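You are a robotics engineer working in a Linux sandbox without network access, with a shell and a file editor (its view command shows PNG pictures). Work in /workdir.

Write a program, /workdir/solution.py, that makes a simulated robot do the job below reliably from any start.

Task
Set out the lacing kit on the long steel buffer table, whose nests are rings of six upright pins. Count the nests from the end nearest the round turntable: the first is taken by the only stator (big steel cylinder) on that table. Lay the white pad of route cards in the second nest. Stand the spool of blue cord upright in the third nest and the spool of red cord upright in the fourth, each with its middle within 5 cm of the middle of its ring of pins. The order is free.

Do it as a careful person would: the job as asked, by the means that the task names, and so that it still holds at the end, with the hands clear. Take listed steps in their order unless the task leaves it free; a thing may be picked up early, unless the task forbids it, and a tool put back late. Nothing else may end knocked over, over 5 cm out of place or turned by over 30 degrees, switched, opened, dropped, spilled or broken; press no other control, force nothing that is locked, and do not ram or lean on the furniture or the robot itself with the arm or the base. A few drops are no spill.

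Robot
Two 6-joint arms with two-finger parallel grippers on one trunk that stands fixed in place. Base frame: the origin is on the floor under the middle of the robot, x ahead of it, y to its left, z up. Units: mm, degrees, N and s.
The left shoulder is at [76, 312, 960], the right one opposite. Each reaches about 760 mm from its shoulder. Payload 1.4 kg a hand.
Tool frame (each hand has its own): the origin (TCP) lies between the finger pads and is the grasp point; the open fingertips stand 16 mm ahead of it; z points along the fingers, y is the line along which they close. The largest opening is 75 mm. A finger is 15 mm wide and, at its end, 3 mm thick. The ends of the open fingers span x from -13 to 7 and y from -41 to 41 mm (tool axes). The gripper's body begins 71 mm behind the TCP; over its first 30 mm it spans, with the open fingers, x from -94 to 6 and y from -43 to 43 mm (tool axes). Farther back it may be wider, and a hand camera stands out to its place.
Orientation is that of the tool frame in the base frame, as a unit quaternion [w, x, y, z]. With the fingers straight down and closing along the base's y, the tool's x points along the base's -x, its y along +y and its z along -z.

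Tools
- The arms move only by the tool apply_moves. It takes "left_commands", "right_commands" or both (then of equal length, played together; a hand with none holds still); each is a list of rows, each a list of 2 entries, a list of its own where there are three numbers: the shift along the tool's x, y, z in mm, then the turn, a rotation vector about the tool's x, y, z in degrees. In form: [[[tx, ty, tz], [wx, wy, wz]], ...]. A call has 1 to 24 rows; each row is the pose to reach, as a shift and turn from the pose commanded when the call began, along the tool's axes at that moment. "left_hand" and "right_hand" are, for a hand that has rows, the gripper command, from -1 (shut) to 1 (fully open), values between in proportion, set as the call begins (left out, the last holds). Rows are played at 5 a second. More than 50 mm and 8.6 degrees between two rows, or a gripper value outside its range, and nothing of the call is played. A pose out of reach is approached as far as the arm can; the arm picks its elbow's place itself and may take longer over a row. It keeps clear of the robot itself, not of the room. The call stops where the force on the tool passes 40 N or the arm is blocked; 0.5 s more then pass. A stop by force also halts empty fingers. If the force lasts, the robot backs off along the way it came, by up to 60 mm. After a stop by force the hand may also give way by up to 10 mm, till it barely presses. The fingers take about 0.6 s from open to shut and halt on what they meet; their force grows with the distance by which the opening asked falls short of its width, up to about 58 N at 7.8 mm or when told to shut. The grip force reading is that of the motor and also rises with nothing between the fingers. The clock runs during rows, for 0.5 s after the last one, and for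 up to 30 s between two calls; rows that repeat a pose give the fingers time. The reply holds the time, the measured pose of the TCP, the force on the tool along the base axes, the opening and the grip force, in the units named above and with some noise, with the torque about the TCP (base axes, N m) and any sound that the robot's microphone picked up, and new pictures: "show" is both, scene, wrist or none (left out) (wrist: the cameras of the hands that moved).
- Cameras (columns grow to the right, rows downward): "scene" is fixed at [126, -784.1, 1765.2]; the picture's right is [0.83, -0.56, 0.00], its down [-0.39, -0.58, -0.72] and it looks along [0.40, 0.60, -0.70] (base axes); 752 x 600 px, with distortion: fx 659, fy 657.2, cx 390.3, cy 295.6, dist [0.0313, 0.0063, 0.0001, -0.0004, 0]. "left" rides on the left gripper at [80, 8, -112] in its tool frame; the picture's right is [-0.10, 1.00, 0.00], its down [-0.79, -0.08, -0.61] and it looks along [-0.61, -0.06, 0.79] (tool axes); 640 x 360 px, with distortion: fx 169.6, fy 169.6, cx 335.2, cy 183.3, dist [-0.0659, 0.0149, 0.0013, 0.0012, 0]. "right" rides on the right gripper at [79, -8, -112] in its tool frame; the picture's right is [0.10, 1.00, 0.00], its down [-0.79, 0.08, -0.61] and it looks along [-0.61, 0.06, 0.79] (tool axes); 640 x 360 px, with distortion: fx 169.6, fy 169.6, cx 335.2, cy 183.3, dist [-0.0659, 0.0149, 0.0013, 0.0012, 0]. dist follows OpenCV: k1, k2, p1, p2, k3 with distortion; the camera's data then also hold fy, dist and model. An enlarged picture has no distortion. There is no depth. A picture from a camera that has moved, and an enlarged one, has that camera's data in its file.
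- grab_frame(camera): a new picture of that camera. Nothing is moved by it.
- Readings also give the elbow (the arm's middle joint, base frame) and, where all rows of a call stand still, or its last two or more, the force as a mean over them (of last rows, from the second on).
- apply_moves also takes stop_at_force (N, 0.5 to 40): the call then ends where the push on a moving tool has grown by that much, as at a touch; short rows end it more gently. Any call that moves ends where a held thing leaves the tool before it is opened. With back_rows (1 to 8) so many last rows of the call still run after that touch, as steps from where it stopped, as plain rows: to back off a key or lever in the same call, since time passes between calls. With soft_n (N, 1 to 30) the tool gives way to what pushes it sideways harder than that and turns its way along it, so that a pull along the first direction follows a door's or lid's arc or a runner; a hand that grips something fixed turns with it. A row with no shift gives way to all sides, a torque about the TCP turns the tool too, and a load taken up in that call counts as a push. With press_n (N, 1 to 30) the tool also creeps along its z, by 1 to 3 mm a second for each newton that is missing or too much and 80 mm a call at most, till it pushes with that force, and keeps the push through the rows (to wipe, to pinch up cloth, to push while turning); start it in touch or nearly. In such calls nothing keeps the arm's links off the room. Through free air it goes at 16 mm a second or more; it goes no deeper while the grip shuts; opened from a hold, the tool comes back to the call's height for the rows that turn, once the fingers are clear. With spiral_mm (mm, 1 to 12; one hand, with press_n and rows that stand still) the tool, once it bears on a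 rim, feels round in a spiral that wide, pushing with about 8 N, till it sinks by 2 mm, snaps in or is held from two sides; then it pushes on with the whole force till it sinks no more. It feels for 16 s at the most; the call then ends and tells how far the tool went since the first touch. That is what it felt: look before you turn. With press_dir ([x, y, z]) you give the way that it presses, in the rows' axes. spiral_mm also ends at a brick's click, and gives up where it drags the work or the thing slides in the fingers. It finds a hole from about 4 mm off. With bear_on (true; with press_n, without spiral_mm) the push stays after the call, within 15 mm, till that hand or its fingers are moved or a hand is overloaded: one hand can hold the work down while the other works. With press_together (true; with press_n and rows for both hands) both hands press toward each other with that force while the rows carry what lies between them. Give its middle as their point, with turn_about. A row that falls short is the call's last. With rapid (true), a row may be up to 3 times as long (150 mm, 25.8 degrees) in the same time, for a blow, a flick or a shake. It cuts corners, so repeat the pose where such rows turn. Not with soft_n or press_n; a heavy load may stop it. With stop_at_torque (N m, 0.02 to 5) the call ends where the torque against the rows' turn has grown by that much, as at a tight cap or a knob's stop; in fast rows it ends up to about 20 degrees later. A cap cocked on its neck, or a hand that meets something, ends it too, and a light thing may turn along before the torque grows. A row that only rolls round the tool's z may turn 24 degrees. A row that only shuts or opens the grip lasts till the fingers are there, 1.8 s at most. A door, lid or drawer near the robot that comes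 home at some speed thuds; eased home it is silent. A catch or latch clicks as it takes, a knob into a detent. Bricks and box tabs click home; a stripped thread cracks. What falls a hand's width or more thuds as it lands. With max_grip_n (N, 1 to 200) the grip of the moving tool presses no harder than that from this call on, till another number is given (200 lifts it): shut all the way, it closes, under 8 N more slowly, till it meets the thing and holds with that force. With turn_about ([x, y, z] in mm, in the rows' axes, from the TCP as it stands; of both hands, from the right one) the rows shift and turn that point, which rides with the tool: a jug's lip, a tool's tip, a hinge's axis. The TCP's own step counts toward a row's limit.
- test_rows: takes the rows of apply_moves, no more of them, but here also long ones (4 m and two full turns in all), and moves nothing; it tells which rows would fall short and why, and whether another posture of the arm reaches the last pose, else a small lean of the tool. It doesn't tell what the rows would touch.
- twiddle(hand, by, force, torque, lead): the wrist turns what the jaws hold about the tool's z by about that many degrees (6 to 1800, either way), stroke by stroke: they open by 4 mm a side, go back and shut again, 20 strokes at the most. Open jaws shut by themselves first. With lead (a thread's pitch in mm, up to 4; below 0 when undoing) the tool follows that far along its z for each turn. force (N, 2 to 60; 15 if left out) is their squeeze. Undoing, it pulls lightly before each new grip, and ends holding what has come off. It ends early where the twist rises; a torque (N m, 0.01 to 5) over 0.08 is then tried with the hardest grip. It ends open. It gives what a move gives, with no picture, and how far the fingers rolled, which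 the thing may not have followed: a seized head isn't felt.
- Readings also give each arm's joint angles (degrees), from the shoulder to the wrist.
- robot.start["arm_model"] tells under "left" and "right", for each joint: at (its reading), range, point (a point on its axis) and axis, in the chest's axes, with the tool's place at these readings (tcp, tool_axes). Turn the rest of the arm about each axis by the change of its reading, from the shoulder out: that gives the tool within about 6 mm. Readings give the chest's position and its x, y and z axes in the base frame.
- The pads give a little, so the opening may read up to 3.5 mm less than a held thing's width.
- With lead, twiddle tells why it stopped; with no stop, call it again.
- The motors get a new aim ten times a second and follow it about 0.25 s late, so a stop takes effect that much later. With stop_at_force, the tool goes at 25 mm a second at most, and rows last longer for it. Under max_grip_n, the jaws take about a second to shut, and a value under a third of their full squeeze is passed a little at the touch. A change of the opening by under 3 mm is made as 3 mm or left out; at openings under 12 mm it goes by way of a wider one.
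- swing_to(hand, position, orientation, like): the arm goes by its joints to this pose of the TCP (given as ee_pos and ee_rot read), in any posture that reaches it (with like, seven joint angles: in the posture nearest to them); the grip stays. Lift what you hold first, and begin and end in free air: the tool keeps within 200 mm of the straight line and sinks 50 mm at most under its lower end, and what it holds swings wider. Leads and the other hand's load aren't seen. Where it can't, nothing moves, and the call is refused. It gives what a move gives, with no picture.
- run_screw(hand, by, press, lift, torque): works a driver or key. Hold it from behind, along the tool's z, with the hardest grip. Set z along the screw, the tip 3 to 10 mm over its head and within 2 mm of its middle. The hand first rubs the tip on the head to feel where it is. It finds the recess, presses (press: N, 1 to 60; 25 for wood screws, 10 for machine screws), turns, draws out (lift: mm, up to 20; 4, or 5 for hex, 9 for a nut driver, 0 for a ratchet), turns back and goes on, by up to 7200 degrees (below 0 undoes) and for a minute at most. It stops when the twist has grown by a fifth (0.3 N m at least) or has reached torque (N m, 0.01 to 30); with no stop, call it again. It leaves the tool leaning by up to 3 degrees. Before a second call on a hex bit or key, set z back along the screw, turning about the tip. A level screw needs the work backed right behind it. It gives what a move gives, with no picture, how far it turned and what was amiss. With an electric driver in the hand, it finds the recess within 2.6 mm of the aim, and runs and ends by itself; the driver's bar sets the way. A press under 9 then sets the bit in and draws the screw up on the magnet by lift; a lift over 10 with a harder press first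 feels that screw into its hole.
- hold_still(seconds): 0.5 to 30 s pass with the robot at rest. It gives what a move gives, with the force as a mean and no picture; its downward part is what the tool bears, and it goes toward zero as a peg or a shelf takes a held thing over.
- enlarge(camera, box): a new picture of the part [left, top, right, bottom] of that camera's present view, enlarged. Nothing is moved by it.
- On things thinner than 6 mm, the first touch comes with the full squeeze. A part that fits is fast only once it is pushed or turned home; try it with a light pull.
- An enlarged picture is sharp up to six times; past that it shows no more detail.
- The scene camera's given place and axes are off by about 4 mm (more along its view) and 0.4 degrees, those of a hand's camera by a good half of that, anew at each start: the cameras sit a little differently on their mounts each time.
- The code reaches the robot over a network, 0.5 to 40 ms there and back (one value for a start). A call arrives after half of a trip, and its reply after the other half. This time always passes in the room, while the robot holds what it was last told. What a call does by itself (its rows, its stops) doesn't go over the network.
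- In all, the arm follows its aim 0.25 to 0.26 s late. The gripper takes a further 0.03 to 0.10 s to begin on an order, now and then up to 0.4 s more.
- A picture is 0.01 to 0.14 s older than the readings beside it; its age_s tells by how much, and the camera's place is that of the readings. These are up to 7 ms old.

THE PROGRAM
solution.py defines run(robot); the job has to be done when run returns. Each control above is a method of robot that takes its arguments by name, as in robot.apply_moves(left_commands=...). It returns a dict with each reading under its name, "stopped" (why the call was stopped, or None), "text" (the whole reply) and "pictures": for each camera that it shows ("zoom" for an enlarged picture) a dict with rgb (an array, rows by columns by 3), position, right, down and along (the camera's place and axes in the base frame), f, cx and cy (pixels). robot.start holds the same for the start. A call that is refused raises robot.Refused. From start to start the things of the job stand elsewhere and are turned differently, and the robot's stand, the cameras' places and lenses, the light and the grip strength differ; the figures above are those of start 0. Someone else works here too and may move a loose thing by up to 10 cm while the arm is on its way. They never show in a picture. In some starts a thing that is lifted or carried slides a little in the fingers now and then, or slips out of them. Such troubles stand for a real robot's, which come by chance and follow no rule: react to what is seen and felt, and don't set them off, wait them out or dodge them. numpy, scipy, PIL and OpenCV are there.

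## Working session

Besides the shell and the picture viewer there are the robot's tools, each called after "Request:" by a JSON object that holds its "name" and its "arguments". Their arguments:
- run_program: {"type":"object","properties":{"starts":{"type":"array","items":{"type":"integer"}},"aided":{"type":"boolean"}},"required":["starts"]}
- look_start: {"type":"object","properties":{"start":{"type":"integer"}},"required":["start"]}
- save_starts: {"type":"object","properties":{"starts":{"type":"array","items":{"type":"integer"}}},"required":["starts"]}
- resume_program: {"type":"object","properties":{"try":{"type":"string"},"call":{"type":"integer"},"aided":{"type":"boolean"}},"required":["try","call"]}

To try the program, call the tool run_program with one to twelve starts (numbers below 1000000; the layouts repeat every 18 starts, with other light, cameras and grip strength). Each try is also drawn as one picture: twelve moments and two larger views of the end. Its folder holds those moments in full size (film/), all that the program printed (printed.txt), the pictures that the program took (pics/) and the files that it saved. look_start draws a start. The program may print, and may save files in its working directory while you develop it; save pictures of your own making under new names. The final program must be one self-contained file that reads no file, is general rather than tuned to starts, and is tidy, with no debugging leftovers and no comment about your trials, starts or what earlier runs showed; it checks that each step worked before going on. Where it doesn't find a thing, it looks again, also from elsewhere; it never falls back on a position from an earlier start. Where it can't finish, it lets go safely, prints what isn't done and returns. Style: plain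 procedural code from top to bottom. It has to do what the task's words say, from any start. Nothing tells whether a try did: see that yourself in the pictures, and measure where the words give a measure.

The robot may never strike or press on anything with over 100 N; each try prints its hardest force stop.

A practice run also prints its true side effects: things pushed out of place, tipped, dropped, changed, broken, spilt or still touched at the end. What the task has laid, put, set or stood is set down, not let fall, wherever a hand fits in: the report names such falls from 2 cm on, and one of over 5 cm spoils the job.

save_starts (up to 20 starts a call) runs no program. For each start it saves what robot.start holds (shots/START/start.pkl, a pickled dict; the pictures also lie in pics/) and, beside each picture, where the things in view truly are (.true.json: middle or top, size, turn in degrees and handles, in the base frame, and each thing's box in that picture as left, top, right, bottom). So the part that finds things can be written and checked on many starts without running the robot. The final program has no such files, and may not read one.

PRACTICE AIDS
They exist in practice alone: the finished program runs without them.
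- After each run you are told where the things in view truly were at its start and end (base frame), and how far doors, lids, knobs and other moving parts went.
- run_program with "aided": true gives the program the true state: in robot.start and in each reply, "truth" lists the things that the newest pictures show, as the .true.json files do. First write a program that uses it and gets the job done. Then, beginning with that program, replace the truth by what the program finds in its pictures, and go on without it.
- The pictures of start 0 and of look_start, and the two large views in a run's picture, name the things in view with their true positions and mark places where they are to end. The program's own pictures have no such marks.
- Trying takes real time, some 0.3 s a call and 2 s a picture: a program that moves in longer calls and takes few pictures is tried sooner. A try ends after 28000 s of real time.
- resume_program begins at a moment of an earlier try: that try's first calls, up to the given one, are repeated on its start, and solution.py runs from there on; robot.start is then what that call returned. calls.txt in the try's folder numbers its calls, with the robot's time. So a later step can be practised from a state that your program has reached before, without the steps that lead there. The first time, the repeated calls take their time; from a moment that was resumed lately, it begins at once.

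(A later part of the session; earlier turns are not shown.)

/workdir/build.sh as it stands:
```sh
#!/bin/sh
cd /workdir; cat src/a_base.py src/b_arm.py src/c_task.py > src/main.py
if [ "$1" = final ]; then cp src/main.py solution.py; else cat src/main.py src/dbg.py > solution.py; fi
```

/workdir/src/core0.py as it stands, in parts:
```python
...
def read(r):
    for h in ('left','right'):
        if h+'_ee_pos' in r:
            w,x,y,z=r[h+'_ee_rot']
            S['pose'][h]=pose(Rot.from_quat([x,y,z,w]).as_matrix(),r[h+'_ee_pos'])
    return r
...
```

```bash
cd /workdir; sed -n 1,330p src/c_task.py
```

```text
# ---------------------------------------------------------------- Keeping track of the things

def right_way_round(spool, last):
    """A spool's ends look alike. The top of one that has fallen over is the end away from where it last stood."""
    if spool is None or last is None or tilt_of(spool) < 45:
        return spool
    top = last[:3, 2] if tilt_of(last) > 45 else (carry(spool, SPOOL_MIDDLE) - last[:3, 3]) * [1, 1, 0]
    return spool if spool[:3, 2] @ top > 0 else other_end(spool)


def find(view, table, name, last):
    return find_pad(view, table, last) if name == "pad" else right_way_round(find_spool(view, table, name, last), last)


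def sight(cell, view, name):
    """Notes where the thing is in this view. If it isn't seen, the arms still keep clear of where it last was."""
    T = None if view is None else find(view, cell.table, name, cell.things[name])
    cell.seen[name] = T is not None
    if T is not None:
        cell.things[name] = T
    return T is not None


def survey(cell):
    """Takes both hands out of the way and looks at all the things with the scene camera."""
    for hand in SIDE:
        park(cell, hand)
    view = scene_view(cell)
    for name in NEST_OF:
        sight(cell, view, name)


def search(cell, name):
    """Looks for a thing with the hands' cameras, nest by nest. False if it isn't seen."""
    looks = {"red": [("right", 3), ("right", 4), ("left", 2)],
             "blue": [("left", 2), ("right", 3), ("right", 2), ("right", 4)],
             "pad": [("left", 1), ("left", 2), ("right", 3)]}[name]
    for hand, number in looks:
        place = carry(cell.table, nest(number) + (STATOR_TOP if number == 1 else 30) * UP)
        if sight(cell, lookout(cell, hand, place), name):
            return True
    print(f"The {NAMES[name]} is nowhere to be seen")
    return False


def in_place(cell, name):
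    """Whether the thing is seen in its nest. One that has fallen there has still to be taken up and set down."""
    if not cell.seen[name] or name in cell.dropped:
        return False
    T = cell.things[name]
    off = local(cell.table, T[:3, 3]) - nest(NEST_OF[name])
    return size(off[:2]) < 38 and off[2] < 9 and tilt_of(T) < 5


def take_hold(cell, hand, name, opening, force):
    """Shuts the fingers on the thing. False, with the fingers open again, if they don't hold it."""
    arm = cell.arms[hand]
    before = arm.width
    arm.load, arm.in_hand = name, np.linalg.inv(tool(cell, hand)) @ cell.things[name]
    set_opening(cell, hand, opening, force)
    if not holding(cell, hand):
        print(f"The {hand} hand shut to {arm.width} mm and doesn't hold the {NAMES[name]}")
        let_go(cell, hand, before)
        return False
    cell.dropped.discard(name)
    return True


def let_go(cell, hand, opening):
    """Opens the fingers. Where the thing is then has to be seen anew."""
    arm = cell.arms[hand]
    if holding(cell, hand):
        cell.things[arm.load] = tool(cell, hand) @ arm.in_hand
    cell.seen[arm.load], arm.load = False, None
    set_opening(cell, hand, opening)


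def is_down(cell, hand):
    """Whether the hand still holds its load, and that has come down to the table."""
    arm = cell.arms[hand]
    balls = thing_balls(arm.load, tool(cell, hand) @ arm.in_hand)
    return holding(cell, hand) and min(balls[:, 2] - balls[:, 3]) < TABLE_Z + 5


def lower_till_it_bears(cell, hand):
    """Lets the hand sink till it, or what it holds, bears lightly on something."""
    arm = cell.arms[hand]
    for _ in range(12):
        height = arm.read[2, 3]
        note(cell, cell.robot.apply_moves(**{hand + "_commands": [STILL] * 8}, press_n=3,
                                          press_dir=(-arm.read[2, :3]).tolist()))
        arm.rest = arm.read
        if height - arm.read[2, 3] < 4:
            return


# ---------------------------------------------------------------- The spools

# A spool is held by its top flange. A seat is where the flange's middle lies between the fingers, as the tool's
# x and z, and how much less safe that is than the first; the others keep the fingers further from the pins.
SEATS = np.array([[-17, -12, 0], [-10, -12, 1], [-4, -12, 3], [-7, -4, 3], [-2, -4, 5], [-4, 2, 7], [-3, 7, 13]])
PITCHES = np.arange(12, 85, 4)
CARRY_HEIGHT = TABLE_Z + 145

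# The fingers are told to shut only a little further than the flange lets them, so that they can't fling it away.
# In the loose grip a spool swings plumb by its own weight; so one that has fallen over is stood up.
SPOOL_SQUEEZE, FIRM_GRIP, LOOSE_GRIP = 62.0, 20.0, 4.0


def flange_of(spools):
    return carry(spools, (SPOOL_HEIGHT - FLANGE / 2) * UP)


def eased(poses, degrees):
    """The poses with a steep tool pitched up by at most so many degrees, for the sake of its reach."""
    z = poses[..., :3, 2]
    spin = np.clip(pitch_of(z) - 44, 0, max(degrees, 0))[..., None] * unit(np.cross(z, UP))
    return pose(turn(spin) @ poses[..., :3, :3], poses[..., :3, 3])


def backed_off(grips, axes, distance, rise=0):
    """Poses on the way in to a spool. The way is nearly square to its axis, so that the fingertips pass its rim."""
    z = grips[..., :3, 2]
    inward, along = unit(z - dot(z, axes) * axes), np.clip(dot(z, axes), -0.5, 0.5)
    way = along * axes + np.sqrt(1 - along ** 2) * inward
    return eased(shifted(grips, rise * UP - distance * way), 0.3 * (distance + rise - 15))


def lifted(grips):
    return eased(shifted(grips, 30 * UP), 10)


def raised(grips, relief):
    """Poses in which a spool hangs clear of the pins. With a relief of 0 it stays upright, for the arm sags a
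    little; up to a relief of 1 the tool is pitched up more and more, for the sake of its reach."""
    z = grips[..., :3, 2]
    pitch = (1 - relief) * (pitch_of(z) - 3) + relief * np.interp(pitch_of(z), [10, 50, 68], [0, 40, 22])
    return pose(facing(azimuth_of(z), pitch), grips[..., :3, 3] * [1, 1, 0] + CARRY_HEIGHT * UP)


def carrying_pose(cell, hand, grip):
    """The pose over this grip in which the held spool is as upright as the arm's reach allows."""
    poses = raised(grip, np.linspace(0, 1, 6))
    return poses[np.minimum(room_around(cell, hand, cell.arms[hand].load, FULL_OPENING)(poses), 10).argmax()]


def best_grips(cell, hand, colour, spools, seats):
    """For a spool at each of these poses and for each pitch of the tool: how good the best grip is, and that grip."""
    offset, side, seat = grid(range(-84, 85, 6), [1, -1], range(len(seats))).T
    seat = seats[seat.astype(int)]
    flanges = flange_of(spools)[:, None, None]
    z = facing(azimuth_of(flanges - arm_base(hand)) + offset, PITCHES[:, None])[..., 2]
    axes = np.broadcast_to(spools[:, None, None, :3, 2], z.shape)
    y = side[:, None] * unit(np.cross(axes, z))
    x = np.cross(y, z)
    grips = pose(np.stack([x, y, z], -1), flanges - seat[:, :1] * x - seat[:, 1:2] * z)

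    clear_of_palm = dot(axes, z) < np.where(dot(axes, x) < 0, 0.72, 0.15)
    room_at = room_around(cell, hand, colour, FULL_OPENING)
    room, upright = np.zeros((2, *z.shape[:-1]))
    some = clear_of_palm[..., 0] & (x[..., 2] < 0.15)
    room[some] = room_at(grips[some])
    some = room > 0
    if some.any():
        near, axes = grips[some], axes[some]
        way_in = [backed_off(near, axes, distance) for distance in (20, 40, 60)] + [backed_off(near, axes, 70, 45)]
        way_up = [lifted(near), *np.moveaxis(between(lifted(near), raised(near, 1), 2), 1, 0)]
        room[some] = np.minimum(room[some], room_at(np.stack(way_in + way_up)).min(0))
        upright[some] = room_at(raised(near, 0)).clip(0, 10) * (axes[:, 2] > 0.9)
    merit = (np.sqrt(22 * room.clip(0, 22)) + 0.25 * upright - seat[:, 2]
             - 0.03 * np.abs(offset) - 0.1 * np.abs(PITCHES[:, None] - 48))
    merit[room < 1] = -np.inf
    return merit.max(-1), np.take_along_axis(grips, merit.argmax(-1)[..., None, None, None], 2)[:, :, 0]


def free_spots(cell, colour, spots):
    """Poses of a spool that stands clear of all else at those of the spots, given in the table's frame."""
    feet = carry(cell.table, spots)
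    free = gaps(shifted(cell.table, -100 * UP), obstacles(cell, colour), feet + 10 * UP) > SPOOL_RADIUS + 14
    return pose(position=feet[free])


def best_pair(hand, spool, takes, spots, stands, worth):
    """The best way for this hand to take the spool and stand it at one of the spots, each of which has its worth."""
    stand_merit = np.minimum(stands[0], worth)[:, None]
    tilt = np.abs(PITCHES[:, None] - PITCHES) * (tilt_of(spool) < 45)
    merit = np.minimum(takes[0].T, stand_merit) + 0.1 * stand_merit - 0.3 * tilt
    spot, hold, stance = np.unravel_index(merit.argmax(), merit.shape)
    return SimpleNamespace(merit=merit.max(), hand=hand, spool=spool, grip=takes[1][0, hold], drag=None,
                           grip_merit=takes[0][0, hold], foot=spots[spot, :3, 3], stance=stands[1][spot, stance])


def plan_spool(cell, colour, spool):
    """Which hand takes the spool and how, and where and how it sets it down: in its nest or, where that can't
    be done well in one go, at a spot from which it can be taken on. None if there is no way."""
    middle = nest(NEST_OF[colour])
    goals = free_spots(cell, colour, middle + np.vstack([[0, 0, 0], circle(12, 0, 6), circle(24, 0, 8)]))
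    if len(goals) == 0:
        return None
    off_middle = 0.25 * size(goals[:, :3, 3] - carry(cell.table, middle))[:, None]
    takes = {hand: best_grips(cell, hand, colour, spool[None], SEATS) for hand in SIDE}
    ends = {hand: best_grips(cell, hand, colour, goals, SEATS[:1]) for hand in SIDE}
    plans = [best_pair(hand, spool, takes[hand], goals, (ends[hand][0] - off_middle, ends[hand][1]), np.inf)
             for hand in SIDE]
    between_arms = local(cell.table, [0, 0, 0])[1] + np.arange(-130, 131, 20)
    spots = free_spots(cell, colour, grid(np.arange(-80, 61, 20), between_arms, [0]))
    if max(plan.merit for plan in plans) < 13 and len(spots):
        stops = {hand: best_grips(cell, hand, colour, spots, SEATS[:1]) for hand in SIDE}
        onward = np.max([np.minimum(stops[hand][0].max(1), ends[hand][0].max()) for hand in SIDE], 0)[:, None]
        for hand in SIDE:
            plans.append(best_pair(hand, spool, takes[hand], spots, stops[hand], onward))
            plans[-1].merit -= 8
    plan = max(plans, key=lambda plan: plan.merit)
    return plan if np.isfinite(plan.merit) else None


def plan_drag(cell, colour, hand):
    """How this hand drags a fallen spool by its foot to where its top is easier to reach, or None."""
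    spool = other_end(cell.things[colour])
    merits, grips = best_grips(cell, hand, colour, spool[None], SEATS)
    if not np.isfinite(merits.max()):
        return None
    grip = grips[0, merits.argmax()]
    drags = grid(range(-140, 21, 20), range(-80, 81, 20), [0], [0], [0], range(-60, 61, 20))
    ends, in_hand = moved(grip, drags), np.linalg.inv(grip) @ cell.things[colour]
    ways, spools = shifted(between(grip, ends, 8), 8 * UP), ends @ in_hand
    room_at = room_around(cell, hand, colour, FULL_OPENING)
    room = np.minimum(room_at(ways).min(1), room_at(backed_off(ends, -spools[:, :3, 2], 60)))
    balls = thing_balls(colour, in_hand)
    free = gaps(shifted(cell.table, -100 * UP), obstacles(cell, colour), carry(ways, balls[None, :, :3])) - balls[:, 3]
    free = (free.min(2) - np.linspace(-3, 4, 8)).min(1)
    on_table = np.abs(local(cell.table, carry(spools, SPOOL_MIDDLE))[:, 0]) < TABLE_HALF - 60
    good = np.flatnonzero((room > 2) & (free > 0) & on_table)
    good = good[::len(good) // 60 + 1]
    if len(good) == 0:
        return None
    onward = np.max([best_grips(cell, taker, colour, spools[good], SEATS[::3])[0].max(1) for taker in SIDE], 0)
    merit = np.minimum(onward, merits.max()) + 0.1 * (onward + room[good].clip(0, 15)) - 0.01 * size(drags[good])
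    plan = SimpleNamespace(merit=merit.max(), hand=hand, spool=spool, grip=grip, drag=drags[good[merit.argmax()]])
    return plan if np.isfinite(plan.merit) else None


def choose_plan(cell, colour):
    """The best next step for the spool, or None. A fallen one is stood on its top only if there is no other way."""
    spool = cell.things[colour]
    plan = plan_spool(cell, colour, spool)
    if tilt_of(spool) < 45 or (plan and plan.grip_merit > 4):
        return plan
    drag = max(filter(None, (plan_drag(cell, colour, hand) for hand in SIDE)), key=lambda plan: plan.merit, default=None)
    if drag and (plan is None or drag.merit > plan.grip_merit + 7):
        return drag
    if plan:
        return plan
    plan = plan_spool(cell, colour, other_end(spool))
    if plan:
        cell.things[colour] = plan.spool
    return plan


def grip_as_seen(cell, colour, plan):
    """The planned grip on the spool where it is now seen. None if that is far from where it was."""
    if not sight(cell, hand_view(cell, plan.hand), colour):
        return None
    seen = right_way_round(cell.things[colour], plan.spool)
    step = np.r_[flange_of(seen) - flange_of(plan.spool), swing(plan.spool[:3, 2], seen[:3, 2])]
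    return nudged(plan.grip, step, flange_of(plan.spool)) if size(step[:3]) < 14 and size(step[3:]) < 8 else None


def close_in(cell, colour, plan):
    """Brings the open fingers round the spool, looking at each step. False if that fails or the spool has moved."""
    hand, axis = plan.hand, plan.spool[:3, 2]
    for back in (60, 42, 0):
        grip = grip_as_seen(cell, colour, plan)
        if grip is None:
            print(f"The {NAMES[colour]} isn't where it was")
            return False
        if reach_left(cell.arms[hand], grip)[0] < -6:
            print(f"The {hand} hand can't reach the {NAMES[colour]} this way")
            return False
        aside = grip[:3, 1] * dot(grip[:3, 1], grip[:3, 3] - tool(cell, hand)[:3, 3])
        lined_up = back > 0 or settle(cell, hand, shifted(tool(cell, hand), aside), [99, 0.8, 99])
        goal = backed_off(grip, axis, back)
        if not (lined_up and follow(cell, hand, [goal], 15, stop_at_force=25)
                and settle(cell, hand, goal, [3, 1.2, 4] if back else [3, 3, 3], stop_at_force=25)):
            return False
    return True


def hang(cell, hand):
    """Lets the held spool swing plumb in a loose grip, and grips it firmly again."""
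    arm = cell.arms[hand]
    set_opening(cell, hand, SPOOL_SQUEEZE, LOOSE_GRIP)
    cell.robot.hold_still(seconds=1)
    set_opening(cell, hand, SPOOL_SQUEEZE, FIRM_GRIP)
    T = tool(cell, hand) @ arm.in_hand
    arm.in_hand = np.linalg.inv(tool(cell, hand)) @ nudged(T, np.r_[0, 0, 0, swing(T[:3, 2], UP)], flange_of(T))


def grip_spool(cell, colour, plan, force):
    """Goes to the spool and grips it. False, with the hand drawn back, if it gets no hold."""
    hand, axis = plan.hand, plan.spool[:3, 2]
    outside = backed_off(plan.grip, axis, 70, 45)
    set_opening(cell, hand, FULL_OPENING)
    if not travel(cell, hand, outside):
        return False
    if close_in(cell, colour, plan) and take_hold(cell, hand, colour, SPOOL_SQUEEZE, force):
        return True
    if size(tool(cell, hand)[:3, 3] - outside[:3, 3]) > 20:
        follow(cell, hand, [backed_off(plan.grip, axis, 60), outside], 15)
    return False


def leave_spool(cell, hand, axis):
    """Opens the fingers, draws the hand back and looks at the spool."""
    colour = cell.arms[hand].load
    let_go(cell, hand, FULL_OPENING)
    T = tool(cell, hand)
    follow(cell, hand, [backed_off(T, axis, 60), backed_off(T, axis, 70, 45)], 15)
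    sight(cell, hand_view(cell, hand), colour)


def drag_spool(cell, colour, plan):
    """Grips the fallen spool, draws it along the table and lets it go there."""
    hand = plan.hand
    print(f"The {hand} hand drags the fallen {NAMES[colour]} by {plan.drag[:2]}")
    if grip_spool(cell, colour, plan, FIRM_GRIP):
        T = shifted(tool(cell, hand), 12 * UP)
        follow(cell, hand, [T, moved(T, plan.drag)], 8, stop_at_force=25)
```

```bash
cd /workdir; sed -n 330,620p src/c_task.py; cat src/dbg.py; cat drop.py
```

```text
        follow(cell, hand, [T, moved(T, plan.drag)], 8, stop_at_force=25)
    if holding(cell, hand):
        lower_till_it_bears(cell, hand)
        leave_spool(cell, hand, (tool(cell, hand) @ cell.arms[hand].in_hand)[:3, 2])


def check_spool(cell, hand):
    """Looks how the spool sits in the hand. False if it isn't there."""
    arm = cell.arms[hand]
    view = hand_view(cell, hand)
    if view is not None:
        T, axle = tool(cell, hand) @ arm.in_hand, tool(cell, hand)[:3, 1]
        fit = partial(fit_spool, view, grey_gradient(view), cord_colour(view, arm.load))
        fits = [fit(nudged(T, np.r_[0, 0, 0, angle * axle], flange_of(T)), flange_of(T), [5, 5, 5, 6, 6, 6])
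                for angle in (0, -15, 15, -30, 30)]
        T, score = max(fits, key=lambda fit: fit[1])
        if score > 1:
            arm.in_hand = np.linalg.inv(tool(cell, hand)) @ T
    return holding(cell, hand)


def standing_pose(cell, hand, plan):
    """The tool pose, turned about as planned, that stands the held spool on the table as upright as room allows."""
    in_hand = cell.arms[hand].in_hand
    righting = swing((plan.stance @ in_hand)[:3, 2], UP)
    poses = pose(turn(np.linspace(1, 0, 6)[:, None] * righting) @ plan.stance[:3, :3])
    spools = poses @ in_hand
    poses[:, :3, 3] = plan.foot - spools[:, :3, 3] + SPOOL_RADIUS * np.sin(np.radians(tilt_of(spools)))[:, None] * UP
    room = room_around(cell, hand, cell.arms[hand].load, FULL_OPENING)(np.stack([poses, shifted(poses, 35 * UP)])).min(0)
    return poses[(np.minimum(room, 12) - 0.4 * tilt_of(spools) - 30 * (room < 2)).argmax()]


def stand_spool(cell, colour, plan):
    """Carries the held spool to its place, stands it there and draws the hand back."""
    hand, arm = plan.hand, cell.arms[plan.hand]
    if not (travel(cell, hand, carrying_pose(cell, hand, plan.stance)) and check_spool(cell, hand)
            and follow(cell, hand, [shifted(standing_pose(cell, hand, plan), rise * UP) for rise in (35, 18)], 20)):
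        return
    if tilt_of(tool(cell, hand) @ arm.in_hand) > 15:
        hang(cell, hand)
    if not (check_spool(cell, hand) and follow(cell, hand, [shifted(standing_pose(cell, hand, plan), 10 * UP)], 5)):
        return
    lower_till_it_bears(cell, hand)
    if is_down(cell, hand) or (check_spool(cell, hand) and is_down(cell, hand)):
        leave_spool(cell, hand, UP)


def carry_spool(cell, colour, plan):
    """Grips the spool, lifts it and stands it at its new place."""
    hand, fallen = plan.hand, tilt_of(plan.spool) > 10
    print(f"The {hand} hand takes the {NAMES[colour]} from {plan.spool[:2, 3].round()} to {plan.foot[:2].round()}")
    if grip_spool(cell, colour, plan, LOOSE_GRIP if fallen else FIRM_GRIP):
        T = tool(cell, hand)
        over = raised(T, 1) if fallen else carrying_pose(cell, hand, T)
        if follow(cell, hand, [lifted(T), over], 12) and settle(cell, hand, over, 12) and fallen:
            hang(cell, hand)
    for _ in range(3):
        if holding(cell, hand):
            stand_spool(cell, colour, plan)


def move_spool(cell, colour):
    """Takes the spool to its nest, or a step nearer to it. False if there is no way to do that."""
    for _ in range(4):
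        plan = choose_plan(cell, colour)
        if plan is None:
            print(f"There is no way to move the {NAMES[colour]}")
            return False
        if not cell.arms[plan.hand].calibrated:
            sight(cell, lookout(cell, plan.hand, carry(plan.spool, SPOOL_MIDDLE)), colour)
        elif park(cell, other(plan.hand)):
            (carry_spool if plan.drag is None else drag_spool)(cell, colour, plan)
        if cell.arms[plan.hand].load or not cell.seen[colour] or in_place(cell, colour):
            break
    return True


# ---------------------------------------------------------------- The pad

PAD_OPENING, RELEASE_OPENING = 44.0, 32.0


def along_tool(T, distance):
    return shifted(T, distance * T[..., :3, 2])


def pad_grips(cell, hand):
    """Tool poses that pinch the pad by its faces where it overhangs, best first, and how good each is."""
    P = cell.things["pad"]
    rim, outward = pad_rim(12)
    spots = np.vstack([rim - depth * outward for depth in (10, 16)])
    spot, azimuth, roll = grid(range(len(spots)), range(0, 360, 10), [-90, 90]).T
    grips = pose(facing(azimuth, 0, roll), spots[spot.astype(int)])
    hold = (PAD_HALF - np.abs(carry(grips, [[[0, 0, 14], [-9, 0, 0], [3, 0, 0]]])))[..., :2].min((1, 2))
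    good = (hold > 4) & (local(grips, rim[None])[..., 2].min(1) > -46)
    grips, hold = P @ grips[good], hold[good]
    room_at = room_around(cell, hand, "pad", PAD_OPENING)
    room = np.min([room_at(along_tool(grips, -back)) for back in (0, 35, 70)] + [room_at(shifted(grips, 25 * UP))], 0)
    merit = np.minimum(room, 12) + 0.6 * np.minimum(hold, 12) - 0.08 * size(grips[:, :3, 3] - P[:3, 3])
    order = [i for i in np.argsort(-merit) if room[i] > 4]
    return grips[order], merit[order]


def plan_laying(cell, hand, in_hand):
    """How to lay the pad in its nest, and how good that way is. The pad is stood aslant on its far edge; then
    the opened fingers sink and draw back, so that its near edge slides down the lower one."""
    sides = np.array([[1, 0, 0], [0, 1, 0], [-1, 0, 0], [0, -1, 0]])
    far = sides[(sides @ in_hand[2, :3]).argmax()]
    half = np.abs(far) @ PAD_HALF
    middle = carry(cell.table, nest(NEST_OF["pad"]))
    offset, slant = grid(range(-80, 81, 5), range(35, 71, 5)).T
    azimuth = azimuth_of(middle - arm_base(hand)) + offset
    ahead = turn(azimuth[:, None] * UP)[:, :, 0]
    hinge = middle + (half - 24) * ahead
    rotation = turn(slant[:, None] * np.cross(UP, ahead)) @ turn((azimuth - azimuth_of(far))[:, None] * UP)
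    touch = pose(rotation, hinge - rotation @ (half * far - PAD_HALF * UP)) @ np.linalg.inv(in_hand)
    tip = carry(touch, [-np.array([3, np.sign(in_hand[1, 2]) * RELEASE_OPENING / 2, -16])])[:, 0]
    low = shifted(touch, ahead * (dot(hinge - tip, ahead) - 2 * half + 6) + (TABLE_Z + 13 - tip[:, 2:]) * UP)
    out = shifted(low, 3 * UP - 18 * ahead)
    steps = np.stack([shifted(touch, 75 * UP), touch, low, out, shifted(along_tool(out, -30), 50 * UP)], 1)
    room = ease(cell.arms[hand], gripper_balls(hand, RELEASE_OPENING), shifted(cell.table, -20 * UP), obstacles(cell, "pad"),
                np.concatenate([steps[:, :1], between(steps[:, :-1], steps[:, 1:], 2).reshape(len(steps), -1, 4, 4)], 1))
    merit = np.minimum(room.min(1), 20) - 0.15 * np.abs(slant - 55) - 0.02 * np.abs(offset)
    return steps[merit.argmax()], merit.max()


def plan_pad(cell, hand):
    """The grip with which the pad is best taken and laid, or None."""
    grips, merits = pad_grips(cell, hand)
    layings = np.array([plan_laying(cell, hand, np.linalg.inv(grip) @ cell.things["pad"])[1] for grip in grips[:10]])
    return grips[(merits[:10] + 0.5 * layings - 100 * (layings < 0)).argmax()] if np.any(layings >= 0) else None


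def pad_unmoved(cell, view):
    last = cell.things["pad"]
    T = None if view is None else find_pad(view, cell.table, last)
    return T is not None and size(T[:3, 3] - last[:3, 3]) < 10


def take_pad(cell, hand, grip):
    """Makes sure that the pad still lies where it was seen, pinches it and lifts it."""
    outside, near, over = along_tool(grip, -75), along_tool(grip, -45), shifted(grip, 25 * UP)
    set_opening(cell, hand, PAD_OPENING)
    if not travel(cell, hand, shifted(outside, 85 * UP)):
        return
    view = hand_view(cell, hand)
    if not (pad_unmoved(cell, scene_view(cell)) or pad_unmoved(cell, view)):
        print("The pad isn't where it was")
        return
    if (follow(cell, hand, [outside, near], 20) and settle(cell, hand, near, [3, 4, 5]) and hand_view(cell, hand)
            and follow(cell, hand, [near, grip], 12) and settle(cell, hand, grip, [2.5, 2, 3])
            and take_hold(cell, hand, "pad", 0, FULL_GRIP)):
        follow(cell, hand, [over], 10)
        settle(cell, hand, over, 5)
    else:
        follow(cell, hand, [outside], 15)


def allow_for_turn(cell, hand):
    """The pad has touched down early, so its weight has turned it between the fingers. Works out how far."""
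    arm, T = cell.arms[hand], tool(cell, hand)
    turned = pose(turn(grid([0], range(-50, 51), [0]))) @ arm.in_hand
    sunk = turned[(T @ turned)[:, 2, 3] <= (T @ turned)[50, 2, 3]]
    corners = carry(T @ sunk, grid([-1, 1], [-1, 1], [-1, 1])[None] * PAD_HALF)
    arm.in_hand = sunk[np.abs(corners[..., 2].min(1) - TABLE_Z).argmin()]


def lay_pad(cell, hand):
    """Carries the held pad to its nest, lays it there and draws the hand back."""
    (above, touch, low, out, away), _ = plan_laying(cell, hand, cell.arms[hand].in_hand)
    near = shifted(touch, 45 * UP)
    if not travel(cell, hand, above):
        return
    hand_view(cell, hand)
    if not (follow(cell, hand, [near], 15) and settle(cell, hand, near, 4)):
        return
    lower_till_it_bears(cell, hand)
    hand_view(cell, hand)
    if is_down(cell, hand):
        let_go(cell, hand, RELEASE_OPENING)
        follow(cell, hand, [low, out], 8)
        follow(cell, hand, [away], 15)
        sight(cell, hand_view(cell, hand), "pad")
    elif holding(cell, hand):
        print("The pad has turned between the fingers")
        allow_for_turn(cell, hand)
        follow(cell, hand, [near], 15)


def move_pad(cell):
    """Takes the pad to its nest. False if there is no way to do that."""
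    hand, middle = "left", carry(cell.table, nest(NEST_OF["pad"]))
    if gaps(shifted(cell.table, -100 * UP), obstacles(cell, "pad"), middle[None] + 10 * UP)[0] < 95:
        print("The pad's nest isn't free")
        return False
    if not cell.arms[hand].calibrated:
        lookout(cell, hand, middle + 30 * UP)
    grip = plan_pad(cell, hand)
    if grip is None:
        print("There is no way to move the pad")
        return False
    print(f"The {hand} hand takes the pad from {cell.things['pad'][:3, 3].round()}")
    take_pad(cell, hand, grip)
    for _ in range(4):
        if holding(cell, hand):
            lay_pad(cell, hand)
    return True


# ---------------------------------------------------------------- The job

def begin(robot):
    """What is known of the robot and the table at the start, or None if the table isn't found."""
    picture = robot.start["pictures"]["scene"]
    for _ in range(4):
        table = find_table(as_view(picture, camera_pose(picture)))
        if table is not None:
            break
        picture = robot.grab_frame(camera="scene")["pictures"]["scene"]
    else:
        return None
    level = pose(turn(azimuth_of(table[:3, 0]) * UP), carry(table, nest(3)) * [1, 1, 0] + TABLE_Z * UP)
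    cell = SimpleNamespace(robot=robot, table=level @ pose(position=-nest(3)), arms={},
                           things=dict.fromkeys(NEST_OF), seen=dict.fromkeys(NEST_OF, False), dropped=set())
    cell.scene_camera = cell.table @ np.linalg.inv(table) @ camera_pose(picture)
    for hand in SIDE:
        cell.arms[hand] = SimpleNamespace(hand=hand, twist=np.zeros(3), offset=np.zeros(3), calibrated=False,
                                          mount_errors=[], lookouts=[], load=None, in_hand=None, parked=True)
    note(cell, robot.start)
    for hand, arm in cell.arms.items():
        arm.rest, arm.mount = arm.read, np.linalg.inv(arm.read) @ camera_pose(robot.start["pictures"][hand])
    return cell


def empty_hands(cell):
    """Opens a hand that has lost its load; what a hand still holds is first lowered till it rests on something."""
    for hand, arm in cell.arms.items():
        if not arm.load:
            continue
        cell.dropped.add(arm.load)
        if holding(cell, hand):
            print(f"The {hand} hand puts the {NAMES[arm.load]} down where it is")
            lower_till_it_bears(cell, hand)
            let_go(cell, hand, FULL_OPENING)
            follow(cell, hand, [shifted(along_tool(tool(cell, hand), -50), 20 * UP)], 15)
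        else:
            print(f"The {NAMES[arm.load]} has slipped out of the {hand} hand")
            if arm.load != "pad":
                cell.things[arm.load] = pose(position=tool(cell, hand)[:3, 3] * [1, 1, 0] + TABLE_Z * UP)
            let_go(cell, hand, FULL_OPENING)


def set_out(cell):
    """Moves the first thing that isn't in its place, again and again, till all are or it has been tried enough."""
    tries_left = dict.fromkeys(NEST_OF, 12)
    while True:
        survey(cell)
        name = next((name for name in NEST_OF if tries_left[name] > 0
                     and not ((cell.seen[name] or search(cell, name)) and in_place(cell, name))), None)
        if name is None:
            return
        went_on = cell.seen[name] and (move_pad(cell) if name == "pad" else move_spool(cell, name))
        tries_left[name] -= 1 if went_on else 6
        empty_hands(cell)


def run(robot):
    cell = begin(robot)
    if cell is None:
        print("Not done: the buffer table wasn't found, and nothing has been moved")
        return
    for _ in range(3):
        try:
            empty_hands(cell)
            set_out(cell)
            for hand in SIDE:
                park(cell, hand)
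            break
        except robot.Refused as refusal:
            print(f"A call was refused: {refusal}")
    for name, number in NEST_OF.items():
        print(f"The {NAMES[name]} is in nest {number}" if in_place(cell, name)
              else f"Not done: the {NAMES[name]} hasn't been set down in nest {number}")


np.set_printoptions(suppress=True,precision=1,linewidth=200)
def _wrap(name,show):
    f=globals()[name]
    def g(*a,**k):
        r=f(*a,**k)
        try: print('   .',name,show(r,*a,**k))
        except Exception as e: print('   .',name,'?',e)
        return r
    globals()[name]=g
def _p(T): return None if T is None else f"{T[:3,3]} tilt {tilt_of(T):.0f} yaw {azimuth_of(T[:3,0 if tilt_of(T)<45 else 2]):.0f}"
_wrap('find',lambda r,v,t,n,l:f"{n} {_p(r)} rel {None if r is None else local(t,r[:3,3])-nest(round(1-local(t,r[:3,3])[1]/305))}")
_wrap('take_hold',lambda r,c,h,n,*_:f"{r} w {c.arms[h].width} f {c.arms[h].squeeze} at {tool(c,h)[:3,3]} inhand {c.arms[h].in_hand[:3,3]}")
_wrap('check_spool',lambda r,c,h:f"{r} flange {carry(c.arms[h].in_hand,76*UP)} {_p(tool(c,h)@c.arms[h].in_hand)}")
_wrap('lower_till_it_bears',lambda r,c,h:f"at {tool(c,h)[:3,3]} low {min((lambda b:b[:,2]-b[:,3])(thing_balls(c.arms[h].load,tool(c,h)@c.arms[h].in_hand)))-TABLE_Z:.1f} w {c.arms[h].width}")
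_wrap('plan_route',lambda r,s,g,f,*_:None if r is None else f"z {r[0][2,3]:.0f} {r[1][2,3]:.0f} ends {f(s):.0f} {f(g):.0f} least {route_costs(s,np.array(r[:2])[None],g,f,30)[1][0]:.0f}")
import pickle
_N=[0]
def _keep(name):
    f=globals()[name]
    def g(c,h):
        r=f(c,h);_N[0]+=1
        if r is not None:
            a=c.arms[h];v=dict(vars(r));v['rgb']=r.rgb.astype(np.uint8)
            pickle.dump(dict(view=v,table=c.table,hand=h,tool=tool(c,h),things=dict(c.things),load=a.load,in_hand=a.in_hand,width=a.width),open(f'view{_N[0]:03d}.pkl','wb'))
        print(f'   . view{_N[0]:03d}',end='')
        return r
    globals()[name]=g
_keep('hand_view')
_wrap('hand_view',lambda r,c,h:f"{h} {r is not None} tool {tool(c,h)[:3,3]} off {c.arms[h].offset} tw {c.arms[h].twist} w {c.arms[h].width}")

def _g(G,S): 
    L=np.linalg.inv(S)@G;return f"p {np.degrees(np.arcsin(-L[2,2])):.0f} seat {local(G,carry(S,76*UP))[[0,2]].round()} toolpitch {np.degrees(np.arcsin(-G[2,2])):.0f} az {azimuth_of(G[:3,2]):.0f}"
def _plan(r): return None if r is None else f"{r.hand} merit {r.merit:.1f}/{r.grip_merit:.1f} take {_g(r.grip,r.spool)} -> {r.foot[:2]} {_g(r.stance,pose(position=r.foot))}"
_wrap('plan_spool',lambda r,c,n,*_:_plan(r))
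_wrap('plan_drag',lambda r,c,n,h:None if r is None else f'{h} merit {r.merit:.1f} take {_g(r.grip,r.spool)} drag {r.drag}')

_wrap('carrying_pose',lambda r,c,h,g:f'relief {pitch_of(g[:3,2])-pitch_of(r[:3,2]):.1f} tilt {tilt_of(r@c.arms[h].in_hand):.1f}')
_settle=settle
def settle(c,h,g,t,**o):
    r=_settle(c,h,g,t,**o)
    if not r: print('   . SETTLE FAILED',local(g,tool(c,h)[:3,3]),t)
    return r
_CALLS=[0]
class _R:
    def __init__(s,r): s._r=r;s.start=r.start;s.Refused=r.Refused
    def __getattr__(s,n):
        f=getattr(s._r,n)
        def g(**k):
            _CALLS[0]+=1;return f(**k)
        return g
def _state(name):
    f=globals()[name]
    def g(c,*a):
        d=dict(vars(c));d['robot']=None
        pickle.dump((d,a),open(f'state{_CALLS[0]:03d}_{name}.pkl','wb'));print(f'   . {name} at call {_CALLS[0]}')
        return f(c,*a)
    globals()[name]=g
for _n in ('move_pad','move_spool','lay_pad','stand_spool'): _state(_n)
_run=run
def run(robot): _run(_R(robot))

import builtins,time
def print(*a,end='\n'):
    with open('log.txt','a') as f: builtins.print(*a,end=end,file=f)
    if not str(a[0]).startswith('   .'): builtins.print(*a,end=end)

_note=note
def note(cell,reply):
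    cell.last_text=reply.get('text');return _note(cell,reply)
_follow=follow
def follow(cell,hand,stops,pace=35,**o):
    a=cell.arms[hand];r0=a.read;rest=a.rest;goal=corrected(a,stops[-1],-1);ok=_follow(cell,hand,stops,pace,**o)
    print(f'   . follow {hand} {ok} go {difference(r0,goal)} miss {difference(goal,a.read)} slack {np.minimum(arm_posture(hand,goal)[0]-JOINT_LOW,JOINT_HIGH-arm_posture(hand,goal)[0]).min():.0f}')
    if not ok: print('   . text',cell.last_text.replace('\n',' | ')[:700], arm_posture(hand,goal)[0])
    return ok

_travel=travel;_DROPS=[]
def travel(cell,hand,goal):
    arm=cell.arms[hand]
    if arm.load in ('red','blue') and arm.load not in _DROPS:
        _DROPS.append(arm.load)
        rng=np.random.default_rng(int(abs(cell.table[0,3]*1000))%10000+len(_DROPS)+SEED)
        T=tool(cell,hand);share=rng.uniform(0,1);mid=moved(T,difference(T,goal)*share)
        a=rng.uniform(0,360);mid=moved(mid,np.r_[0,0,10,TILT*turn(a*UP)[:,0]])
        if room_for(cell,hand)(mid)>5: _travel(cell,hand,mid)
        set_opening(cell,hand,75);cell.robot.hold_still(seconds=0.5);set_opening(cell,hand,62,20)
        print(f'   . DROPPED {arm.load} at {tool(cell,hand)[:3,3]} w {arm.width}')
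        return False
    return _travel(cell,hand,goal)
```

```bash
cd /workdir; cp -r src src_bak7; ./build.sh; (echo "SEED=3;TILT=22"; cat drop.py) >> solution.py; python -c "import ast;ast.parse(open('solution.py').read())"; ls runs | tail -3
```

```text
046_start81
046_start82
046_start83
```

Request:
{"name": "run_program", "arguments": {"starts": [36,38,40,42,45,47,49,51]}}

```text
start 36: the program ran to its end; ended at 374 s after 197 calls; force stops 0; side effects: spool tipped; picture: runs/047_start36/film.png
truly, at the start (base frame, mm): lacing cord spool middle [545.0, -128.0, 1039.0], turned -82.0 degrees; buffer table fourth nest top [532.0, -500.0, 1000.0], turned 90.0 degrees; lacing cord spool middle [626.0, 90.0, 1039.0], turned 172.0 degrees; buffer table third nest top [532.0, -195.0, 1000.0], turned 90.0 degrees; pad of route cards middle [530.0, 350.0, 1210.0], turned 90.0 degrees; buffer table second nest top [532.0, 110.0, 1000.0], turned 90.0 degrees; stator middle [532.0, 415.0, 1152.0], turned 78.0 degrees
truly, at the end (base frame, mm): 
The right hand takes the red spool from [ 544. -125.] to [ 534. -497.]
The red spool has slipped out of the right hand
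The right hand takes the red spool from [ 611. -136.] to [ 534. -497.]
The right camera can't make out the table
The left hand takes the blue spool from [622.  95.] to [468. 134.]
The blue spool has slipped out of the left hand
The left hand takes the blue spool from [597. 182.] to [468. 134.]
The left arm stopped: stopped in row 11 (left hand): the held thing left the tool; the commanded pose is now the measured one
The blue spool has slipped out of the left hand
The left hand drags the fallen blue spool by [-20.   0.]
The left hand takes the blue spool from [481. 195.] to [468. 134.]
The right hand takes the blue spool from [472. 136.] to [ 531. -192.]
The left hand takes the pad from [ 525.  350. 1209.]
The red spool is in nest 4
The blue spool is in nest 3
The pad is in nest 2

start 38: the program ran to its end; ended at 426 s after 216 calls; force stops 0; side effects: none; picture: runs/047_start38/film.png
truly, at the start (base frame, mm): lacing cord spool middle [534.0, -169.0, 1039.0], turned 105.0 degrees; buffer table fourth nest top [532.0, -500.0, 1000.0], turned 90.0 degrees; lacing cord spool middle [568.0, 101.0, 1039.0], turned -127.0 degrees; buffer table third nest top [532.0, -195.0, 1000.0], turned 90.0 degrees; pad of route cards middle [530.0, 350.0, 1210.0], turned 90.0 degrees; buffer table second nest top [532.0, 110.0, 1000.0], turned 90.0 degrees; stator middle [532.0, 415.0, 1152.0], turned 78.0 degrees; lacing cord spool middle [532.0, -709.0, 1039.0], turned 90.0 degrees
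truly, at the end (base frame, mm): lacing cord spool middle [535.0, -502.0, 1039.0], turned 51.0 degrees; buffer table fourth nest top [532.0, -500.0, 1000.0], turned 90.0 degrees; lacing cord spool middle [536.0, -193.0, 1039.0], turned 177.0 degrees; buffer table third nest top [532.0, -195.0, 1000.0], turned 90.0 degrees; pad of route cards middle [537.0, 96.0, 1005.0], turned 41.0 degrees; buffer table second nest top [532.0, 110.0, 1000.0], turned 90.0 degrees; stator middle [532.0, 415.0, 1152.0], turned 78.0 degrees; lacing cord spool middle [532.0, -709.0, 1039.0], turned 90.0 degrees
The right hand takes the red spool from [ 535. -170.] to [ 533. -501.]
The right arm stopped: stopped in row 9 (right hand): the held thing left the tool; the commanded pose is now the measured one
The red spool has slipped out of the right hand
The right hand takes the red spool from [ 562. -193.] to [ 533. -501.]
The red spool has slipped out of the right hand
The right hand takes the red spool from [ 636. -341.] to [ 533. -501.]
The left hand takes the blue spool from [569. 100.] to [472. 131.]
The blue spool has slipped out of the left hand
The left hand takes the blue spool from [495. 158.] to [472. 131.]
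The right hand takes the blue spool from [475. 131.] to [ 533. -196.]
The right arm stopped: stopped in row 8 (right hand): the held thing left the tool; the commanded pose is now the measured one
The blue spool has slipped out of the right hand
The left hand takes the blue spool from [482. 138.] to [472. 131.]
The right hand takes the blue spool from [478. 130.] to [ 533. -196.]
The left hand takes the pad from [ 529.  348. 1210.]
The red spool is in nest 4
The blue spool is in nest 3
The pad is in nest 2

start 40: the program ran to its end; ended at 282 s after 154 calls; force stops 0; side effects: none; picture: runs/047_start40/film.png
truly, at the start (base frame, mm): lacing cord spool middle [598.0, -143.0, 1039.0], turned -17.0 degrees; buffer table fourth nest top [532.0, -500.0, 1000.0], turned 90.0 degrees; lacing cord spool middle [538.0, 117.0, 1039.0], turned -174.0 degrees; buffer table third nest top [532.0, -195.0, 1000.0], turned 90.0 degrees; pad of route cards middle [530.0, 350.0, 1210.0], turned 90.0 degrees; buffer table second nest top [532.0, 110.0, 1000.0], turned 90.0 degrees; stator middle [532.0, 415.0, 1152.0], turned 78.0 degrees; lacing cord spool middle [532.0, -714.0, 1039.0], turned 90.0 degrees
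truly, at the end (base frame, mm): lacing cord spool middle [538.0, -504.0, 1039.0], turned -45.0 degrees; buffer table fourth nest top [532.0, -500.0, 1000.0], turned 90.0 degrees; lacing cord spool middle [535.0, -193.0, 1039.0], turned 116.0 degrees; buffer table third nest top [532.0, -195.0, 1000.0], turned 90.0 degrees; pad of route cards middle [540.0, 89.0, 1005.0], turned 36.0 degrees; buffer table second nest top [532.0, 110.0, 1000.0], turned 90.0 degrees; stator middle [532.0, 415.0, 1152.0], turned 78.0 degrees; lacing cord spool middle [532.0, -714.0, 1039.0], turned 90.0 degrees
The right hand takes the red spool from [ 600. -144.] to [ 533. -502.]
The red spool has slipped out of the right hand
The right hand takes the red spool from [ 606. -143.] to [ 533. -502.]
The left hand takes the blue spool from [538. 116.] to [474. 130.]
The blue spool isn't where it was
The left hand takes the blue spool from [553. 176.] to [474. 130.]
The blue spool has slipped out of the left hand
The left hand takes the blue spool from [557. 175.] to [474. 130.]
The right hand takes the blue spool from [472. 131.] to [ 534. -197.]
The left hand takes the pad from [ 529.  351. 1210.]
The red spool is in nest 4
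The blue spool is in nest 3
The pad is in nest 2

start 42: the program ran to its end; ended at 279 s after 150 calls; force stops 0; side effects: spool tipped; picture: runs/047_start42/film.png
truly, at the start (base frame, mm): lacing cord spool middle [584.0, -192.0, 1039.0], turned 120.0 degrees; buffer table fourth nest top [532.0, -500.0, 1000.0], turned 90.0 degrees; lacing cord spool middle [566.0, 138.0, 1039.0], turned 176.0 degrees; buffer table third nest top [532.0, -195.0, 1000.0], turned 90.0 degrees; pad of route cards middle [530.0, 350.0, 1210.0], turned 90.0 degrees; buffer table second nest top [532.0, 110.0, 1000.0], turned 90.0 degrees; stator middle [532.0, 415.0, 1152.0], turned 78.0 degrees; lacing cord spool middle [532.0, -695.0, 1039.0], turned 90.0 degrees
truly, at the end (base frame, mm): lacing cord spool middle [532.0, -504.0, 1039.0], turned 139.0 degrees; buffer table fourth nest top [532.0, -500.0, 1000.0], turned 90.0 degrees; lacing cord spool middle [537.0, -192.0, 1039.0], turned 127.0 degrees; buffer table third nest top [532.0, -195.0, 1000.0], turned 90.0 degrees; pad of route cards middle [541.0, 103.0, 1005.0], turned 38.0 degrees; buffer table second nest top [532.0, 110.0, 1000.0], turned 90.0 degrees; stator middle [532.0, 415.0, 1152.0], turned 78.0 degrees; lacing cord spool middle [532.0, -695.0, 1039.0], turned 90.0 degrees
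The right hand takes the red spool from [ 571. -191.] to [ 520. -500.]
The red spool has slipped out of the right hand
The right hand takes the red spool from [ 474. -559.] to [ 520. -500.]
The left hand takes the blue spool from [553. 138.] to [459. 131.]
The blue spool has slipped out of the left hand
The left hand takes the blue spool from [539. 140.] to [459. 131.]
The right hand takes the blue spool from [461. 131.] to [ 519. -195.]
The left hand takes the pad from [ 516.  350. 1209.]
The red spool is in nest 4
The blue spool is in nest 3
The pad is in nest 2

start 45: the program ran to its end; ended at 375 s after 202 calls; force stops 0; side effects: none; picture: runs/047_start45/film.png
truly, at the start (base frame, mm): lacing cord spool middle [520.0, -224.0, 1039.0], turned -77.0 degrees; buffer table fourth nest top [482.0, -500.0, 1000.0], turned 90.0 degrees; lacing cord spool middle [447.0, 135.0, 1039.0], turned -30.0 degrees; buffer table third nest top [482.0, -195.0, 1000.0], turned 90.0 degrees; pad of route cards middle [480.0, 350.0, 1210.0], turned 90.0 degrees; buffer table second nest top [482.0, 110.0, 1000.0], turned 90.0 degrees; stator middle [482.0, 415.0, 1152.0], turned 78.0 degrees
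truly, at the end (base frame, mm): lacing cord spool middle [484.0, -501.0, 1039.0], turned -127.0 degrees; buffer table fourth nest top [482.0, -500.0, 1000.0], turned 90.0 degrees; lacing cord spool middle [486.0, -195.0, 1039.0], turned 115.0 degrees; buffer table third nest top [482.0, -195.0, 1000.0], turned 90.0 degrees; pad of route cards middle [497.0, 96.0, 1005.0], turned 40.0 degrees; buffer table second nest top [482.0, 110.0, 1000.0], turned 90.0 degrees; stator middle [482.0, 415.0, 1152.0], turned 78.0 degrees; lacing cord spool middle [540.0, -805.0, 1039.0], turned 90.0 degrees
The right hand takes the red spool from [ 519. -223.] to [ 480. -499.]
The red spool isn't where it was
The right hand takes the red spool from [ 518. -150.] to [ 480. -499.]
The red spool has slipped out of the right hand
The right hand takes the red spool from [ 557. -133.] to [ 480. -499.]
The right arm stopped: stopped in row 6 (right hand): the held thing left the tool; the commanded pose is now the measured one
The red spool has slipped out of the right hand
The right hand takes the red spool from [ 519. -162.] to [ 480. -499.]
The right hand takes the blue spool from [446. 134.] to [ 480. -194.]
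The right arm stopped: stopped in row 8 (right hand): the held thing left the tool; the commanded pose is now the measured one
The blue spool has slipped out of the right hand
The right hand takes the blue spool from [453. 134.] to [ 480. -194.]
The blue spool has slipped out of the right hand
The right hand takes the blue spool from [ 480. -142.] to [ 480. -194.]
The right hand puts the blue spool down where it is
The right hand takes the blue spool from [ 482. -191.] to [ 480. -194.]
The left hand takes the pad from [ 479.  349. 1210.]
The red spool is in nest 4
The blue spool is in nest 3
The pad is in nest 2

start 47: the program ran to its end; ended at 285 s after 149 calls; force stops 0; side effects: none; picture: runs/047_start47/film.png
truly, at the start (base frame, mm): lacing cord spool middle [502.0, -248.0, 1039.0], turned -117.0 degrees; buffer table fourth nest top [482.0, -500.0, 1000.0], turned 90.0 degrees; lacing cord spool middle [542.0, 108.0, 1039.0], turned 87.0 degrees; buffer table third nest top [482.0, -195.0, 1000.0], turned 90.0 degrees; pad of route cards middle [480.0, 350.0, 1210.0], turned 90.0 degrees; buffer table second nest top [482.0, 110.0, 1000.0], turned 90.0 degrees; stator middle [482.0, 415.0, 1152.0], turned 78.0 degrees; lacing cord spool middle [426.0, -805.0, 1039.0], turned 90.0 degrees
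truly, at the end (base frame, mm): lacing cord spool middle [488.0, -503.0, 1039.0], turned -134.0 degrees; buffer table fourth nest top [482.0, -500.0, 1000.0], turned 90.0 degrees; lacing cord spool middle [488.0, -194.0, 1039.0], turned 6.0 degrees; buffer table third nest top [482.0, -195.0, 1000.0], turned 90.0 degrees; pad of route cards middle [491.0, 103.0, 1005.0], turned 39.0 degrees; buffer table second nest top [482.0, 110.0, 1000.0], turned 90.0 degrees; stator middle [482.0, 415.0, 1152.0], turned 78.0 degrees; lacing cord spool middle [426.0, -805.0, 1039.0], turned 90.0 degrees
The right hand takes the red spool from [ 504. -250.] to [ 483. -502.]
The red spool has slipped out of the right hand
The right hand takes the red spool from [ 475. -402.] to [ 483. -502.]
The left hand takes the blue spool from [543. 106.] to [464.  89.]
The blue spool has slipped out of the left hand
The left hand takes the blue spool from [521. 155.] to [464.  89.]
The right hand takes the blue spool from [468.  87.] to [ 483. -197.]
The left hand takes the pad from [ 480.  346. 1210.]
The red spool is in nest 4
The blue spool is in nest 3
The pad is in nest 2

start 49: the program ran to its end; ended at 288 s after 174 calls; force stops 0; side effects: none; picture: runs/047_start49/film.png
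truly, at the start (base frame, mm): lacing cord spool middle [701.0, -153.0, 1039.0], turned -65.0 degrees; buffer table fourth nest top [632.0, -500.0, 1000.0], turned 90.0 degrees; lacing cord spool middle [640.0, 84.0, 1039.0], turned -68.0 degrees; pad of route cards middle [630.0, 350.0, 1210.0], turned 90.0 degrees; buffer table second nest top [632.0, 110.0, 1000.0], turned 90.0 degrees; stator middle [632.0, 415.0, 1152.0], turned 78.0 degrees
truly, at the end (base frame, mm): lacing cord spool middle [608.0, -500.0, 1039.0], turned -74.0 degrees; buffer table fourth nest top [632.0, -500.0, 1000.0], turned 90.0 degrees; lacing cord spool middle [644.0, -195.0, 1039.0], turned -16.0 degrees; buffer table third nest top [632.0, -195.0, 1000.0], turned 90.0 degrees; pad of route cards middle [628.0, 112.0, 1005.0], turned 42.0 degrees; buffer table second nest top [632.0, 110.0, 1000.0], turned 90.0 degrees; stator middle [632.0, 415.0, 1152.0], turned 78.0 degrees
The right hand takes the red spool from [ 709. -155.] to [ 621. -503.]
The red spool has slipped out of the right hand
The right hand takes the red spool from [ 724. -220.] to [ 621. -503.]
The left hand takes the blue spool from [648.  81.] to [600.  75.]
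The blue spool has slipped out of the left hand
The left hand takes the blue spool from [676.  48.] to [600.  75.]
The right hand takes the blue spool from [605.  72.] to [ 643. -197.]
The left hand takes the pad from [ 637.  348. 1210.]
The red spool is in nest 4
The blue spool is in nest 3
The pad is in nest 2

start 51: the program ran to its end; ended at 246 s after 134 calls; force stops 0; side effects: none; picture: runs/047_start51/film.png
truly, at the start (base frame, mm): lacing cord spool middle [499.0, -251.0, 1039.0], turned -169.0 degrees; buffer table fourth nest top [482.0, -550.0, 1000.0], turned 90.0 degrees; lacing cord spool middle [443.0, 75.0, 1039.0], turned -44.0 degrees; buffer table third nest top [482.0, -245.0, 1000.0], turned 90.0 degrees; pad of route cards middle [480.0, 300.0, 1210.0], turned 90.0 degrees; buffer table second nest top [482.0, 60.0, 1000.0], turned 90.0 degrees; stator middle [482.0, 365.0, 1152.0], turned 78.0 degrees; lacing cord spool middle [482.0, -815.0, 1039.0], turned 90.0 degrees; short-lead varnished stator middle [8.0, 817.0, 948.0], turned -84.0 degrees
truly, at the end (base frame, mm): lacing cord spool middle [489.0, -552.0, 1039.0], turned 107.0 degrees; buffer table fourth nest top [482.0, -550.0, 1000.0], turned 90.0 degrees; lacing cord spool middle [488.0, -245.0, 1039.0], turned 93.0 degrees; buffer table third nest top [482.0, -245.0, 1000.0], turned 90.0 degrees; pad of route cards middle [489.0, 50.0, 1005.0], turned 44.0 degrees; buffer table second nest top [482.0, 60.0, 1000.0], turned 90.0 degrees; stator middle [482.0, 365.0, 1152.0], turned 78.0 degrees; lacing cord spool middle [482.0, -815.0, 1039.0], turned 90.0 degrees; short-lead varnished stator middle [8.0, 817.0, 948.0], turned -84.0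 degrees
The right hand takes the red spool from [ 502. -244.] to [ 484. -543.]
The red spool has slipped out of the right hand
The right hand takes the red spool from [ 468. -233.] to [ 484. -543.]
The right hand takes the blue spool from [447.  81.] to [ 485. -238.]
The blue spool has slipped out of the right hand
The right hand takes the blue spool from [ 514. -223.] to [ 485. -238.]
The left hand takes the pad from [ 487.  308. 1209.]
The red spool is in nest 4
The blue spool is in nest 3
The pad is in nest 2
```

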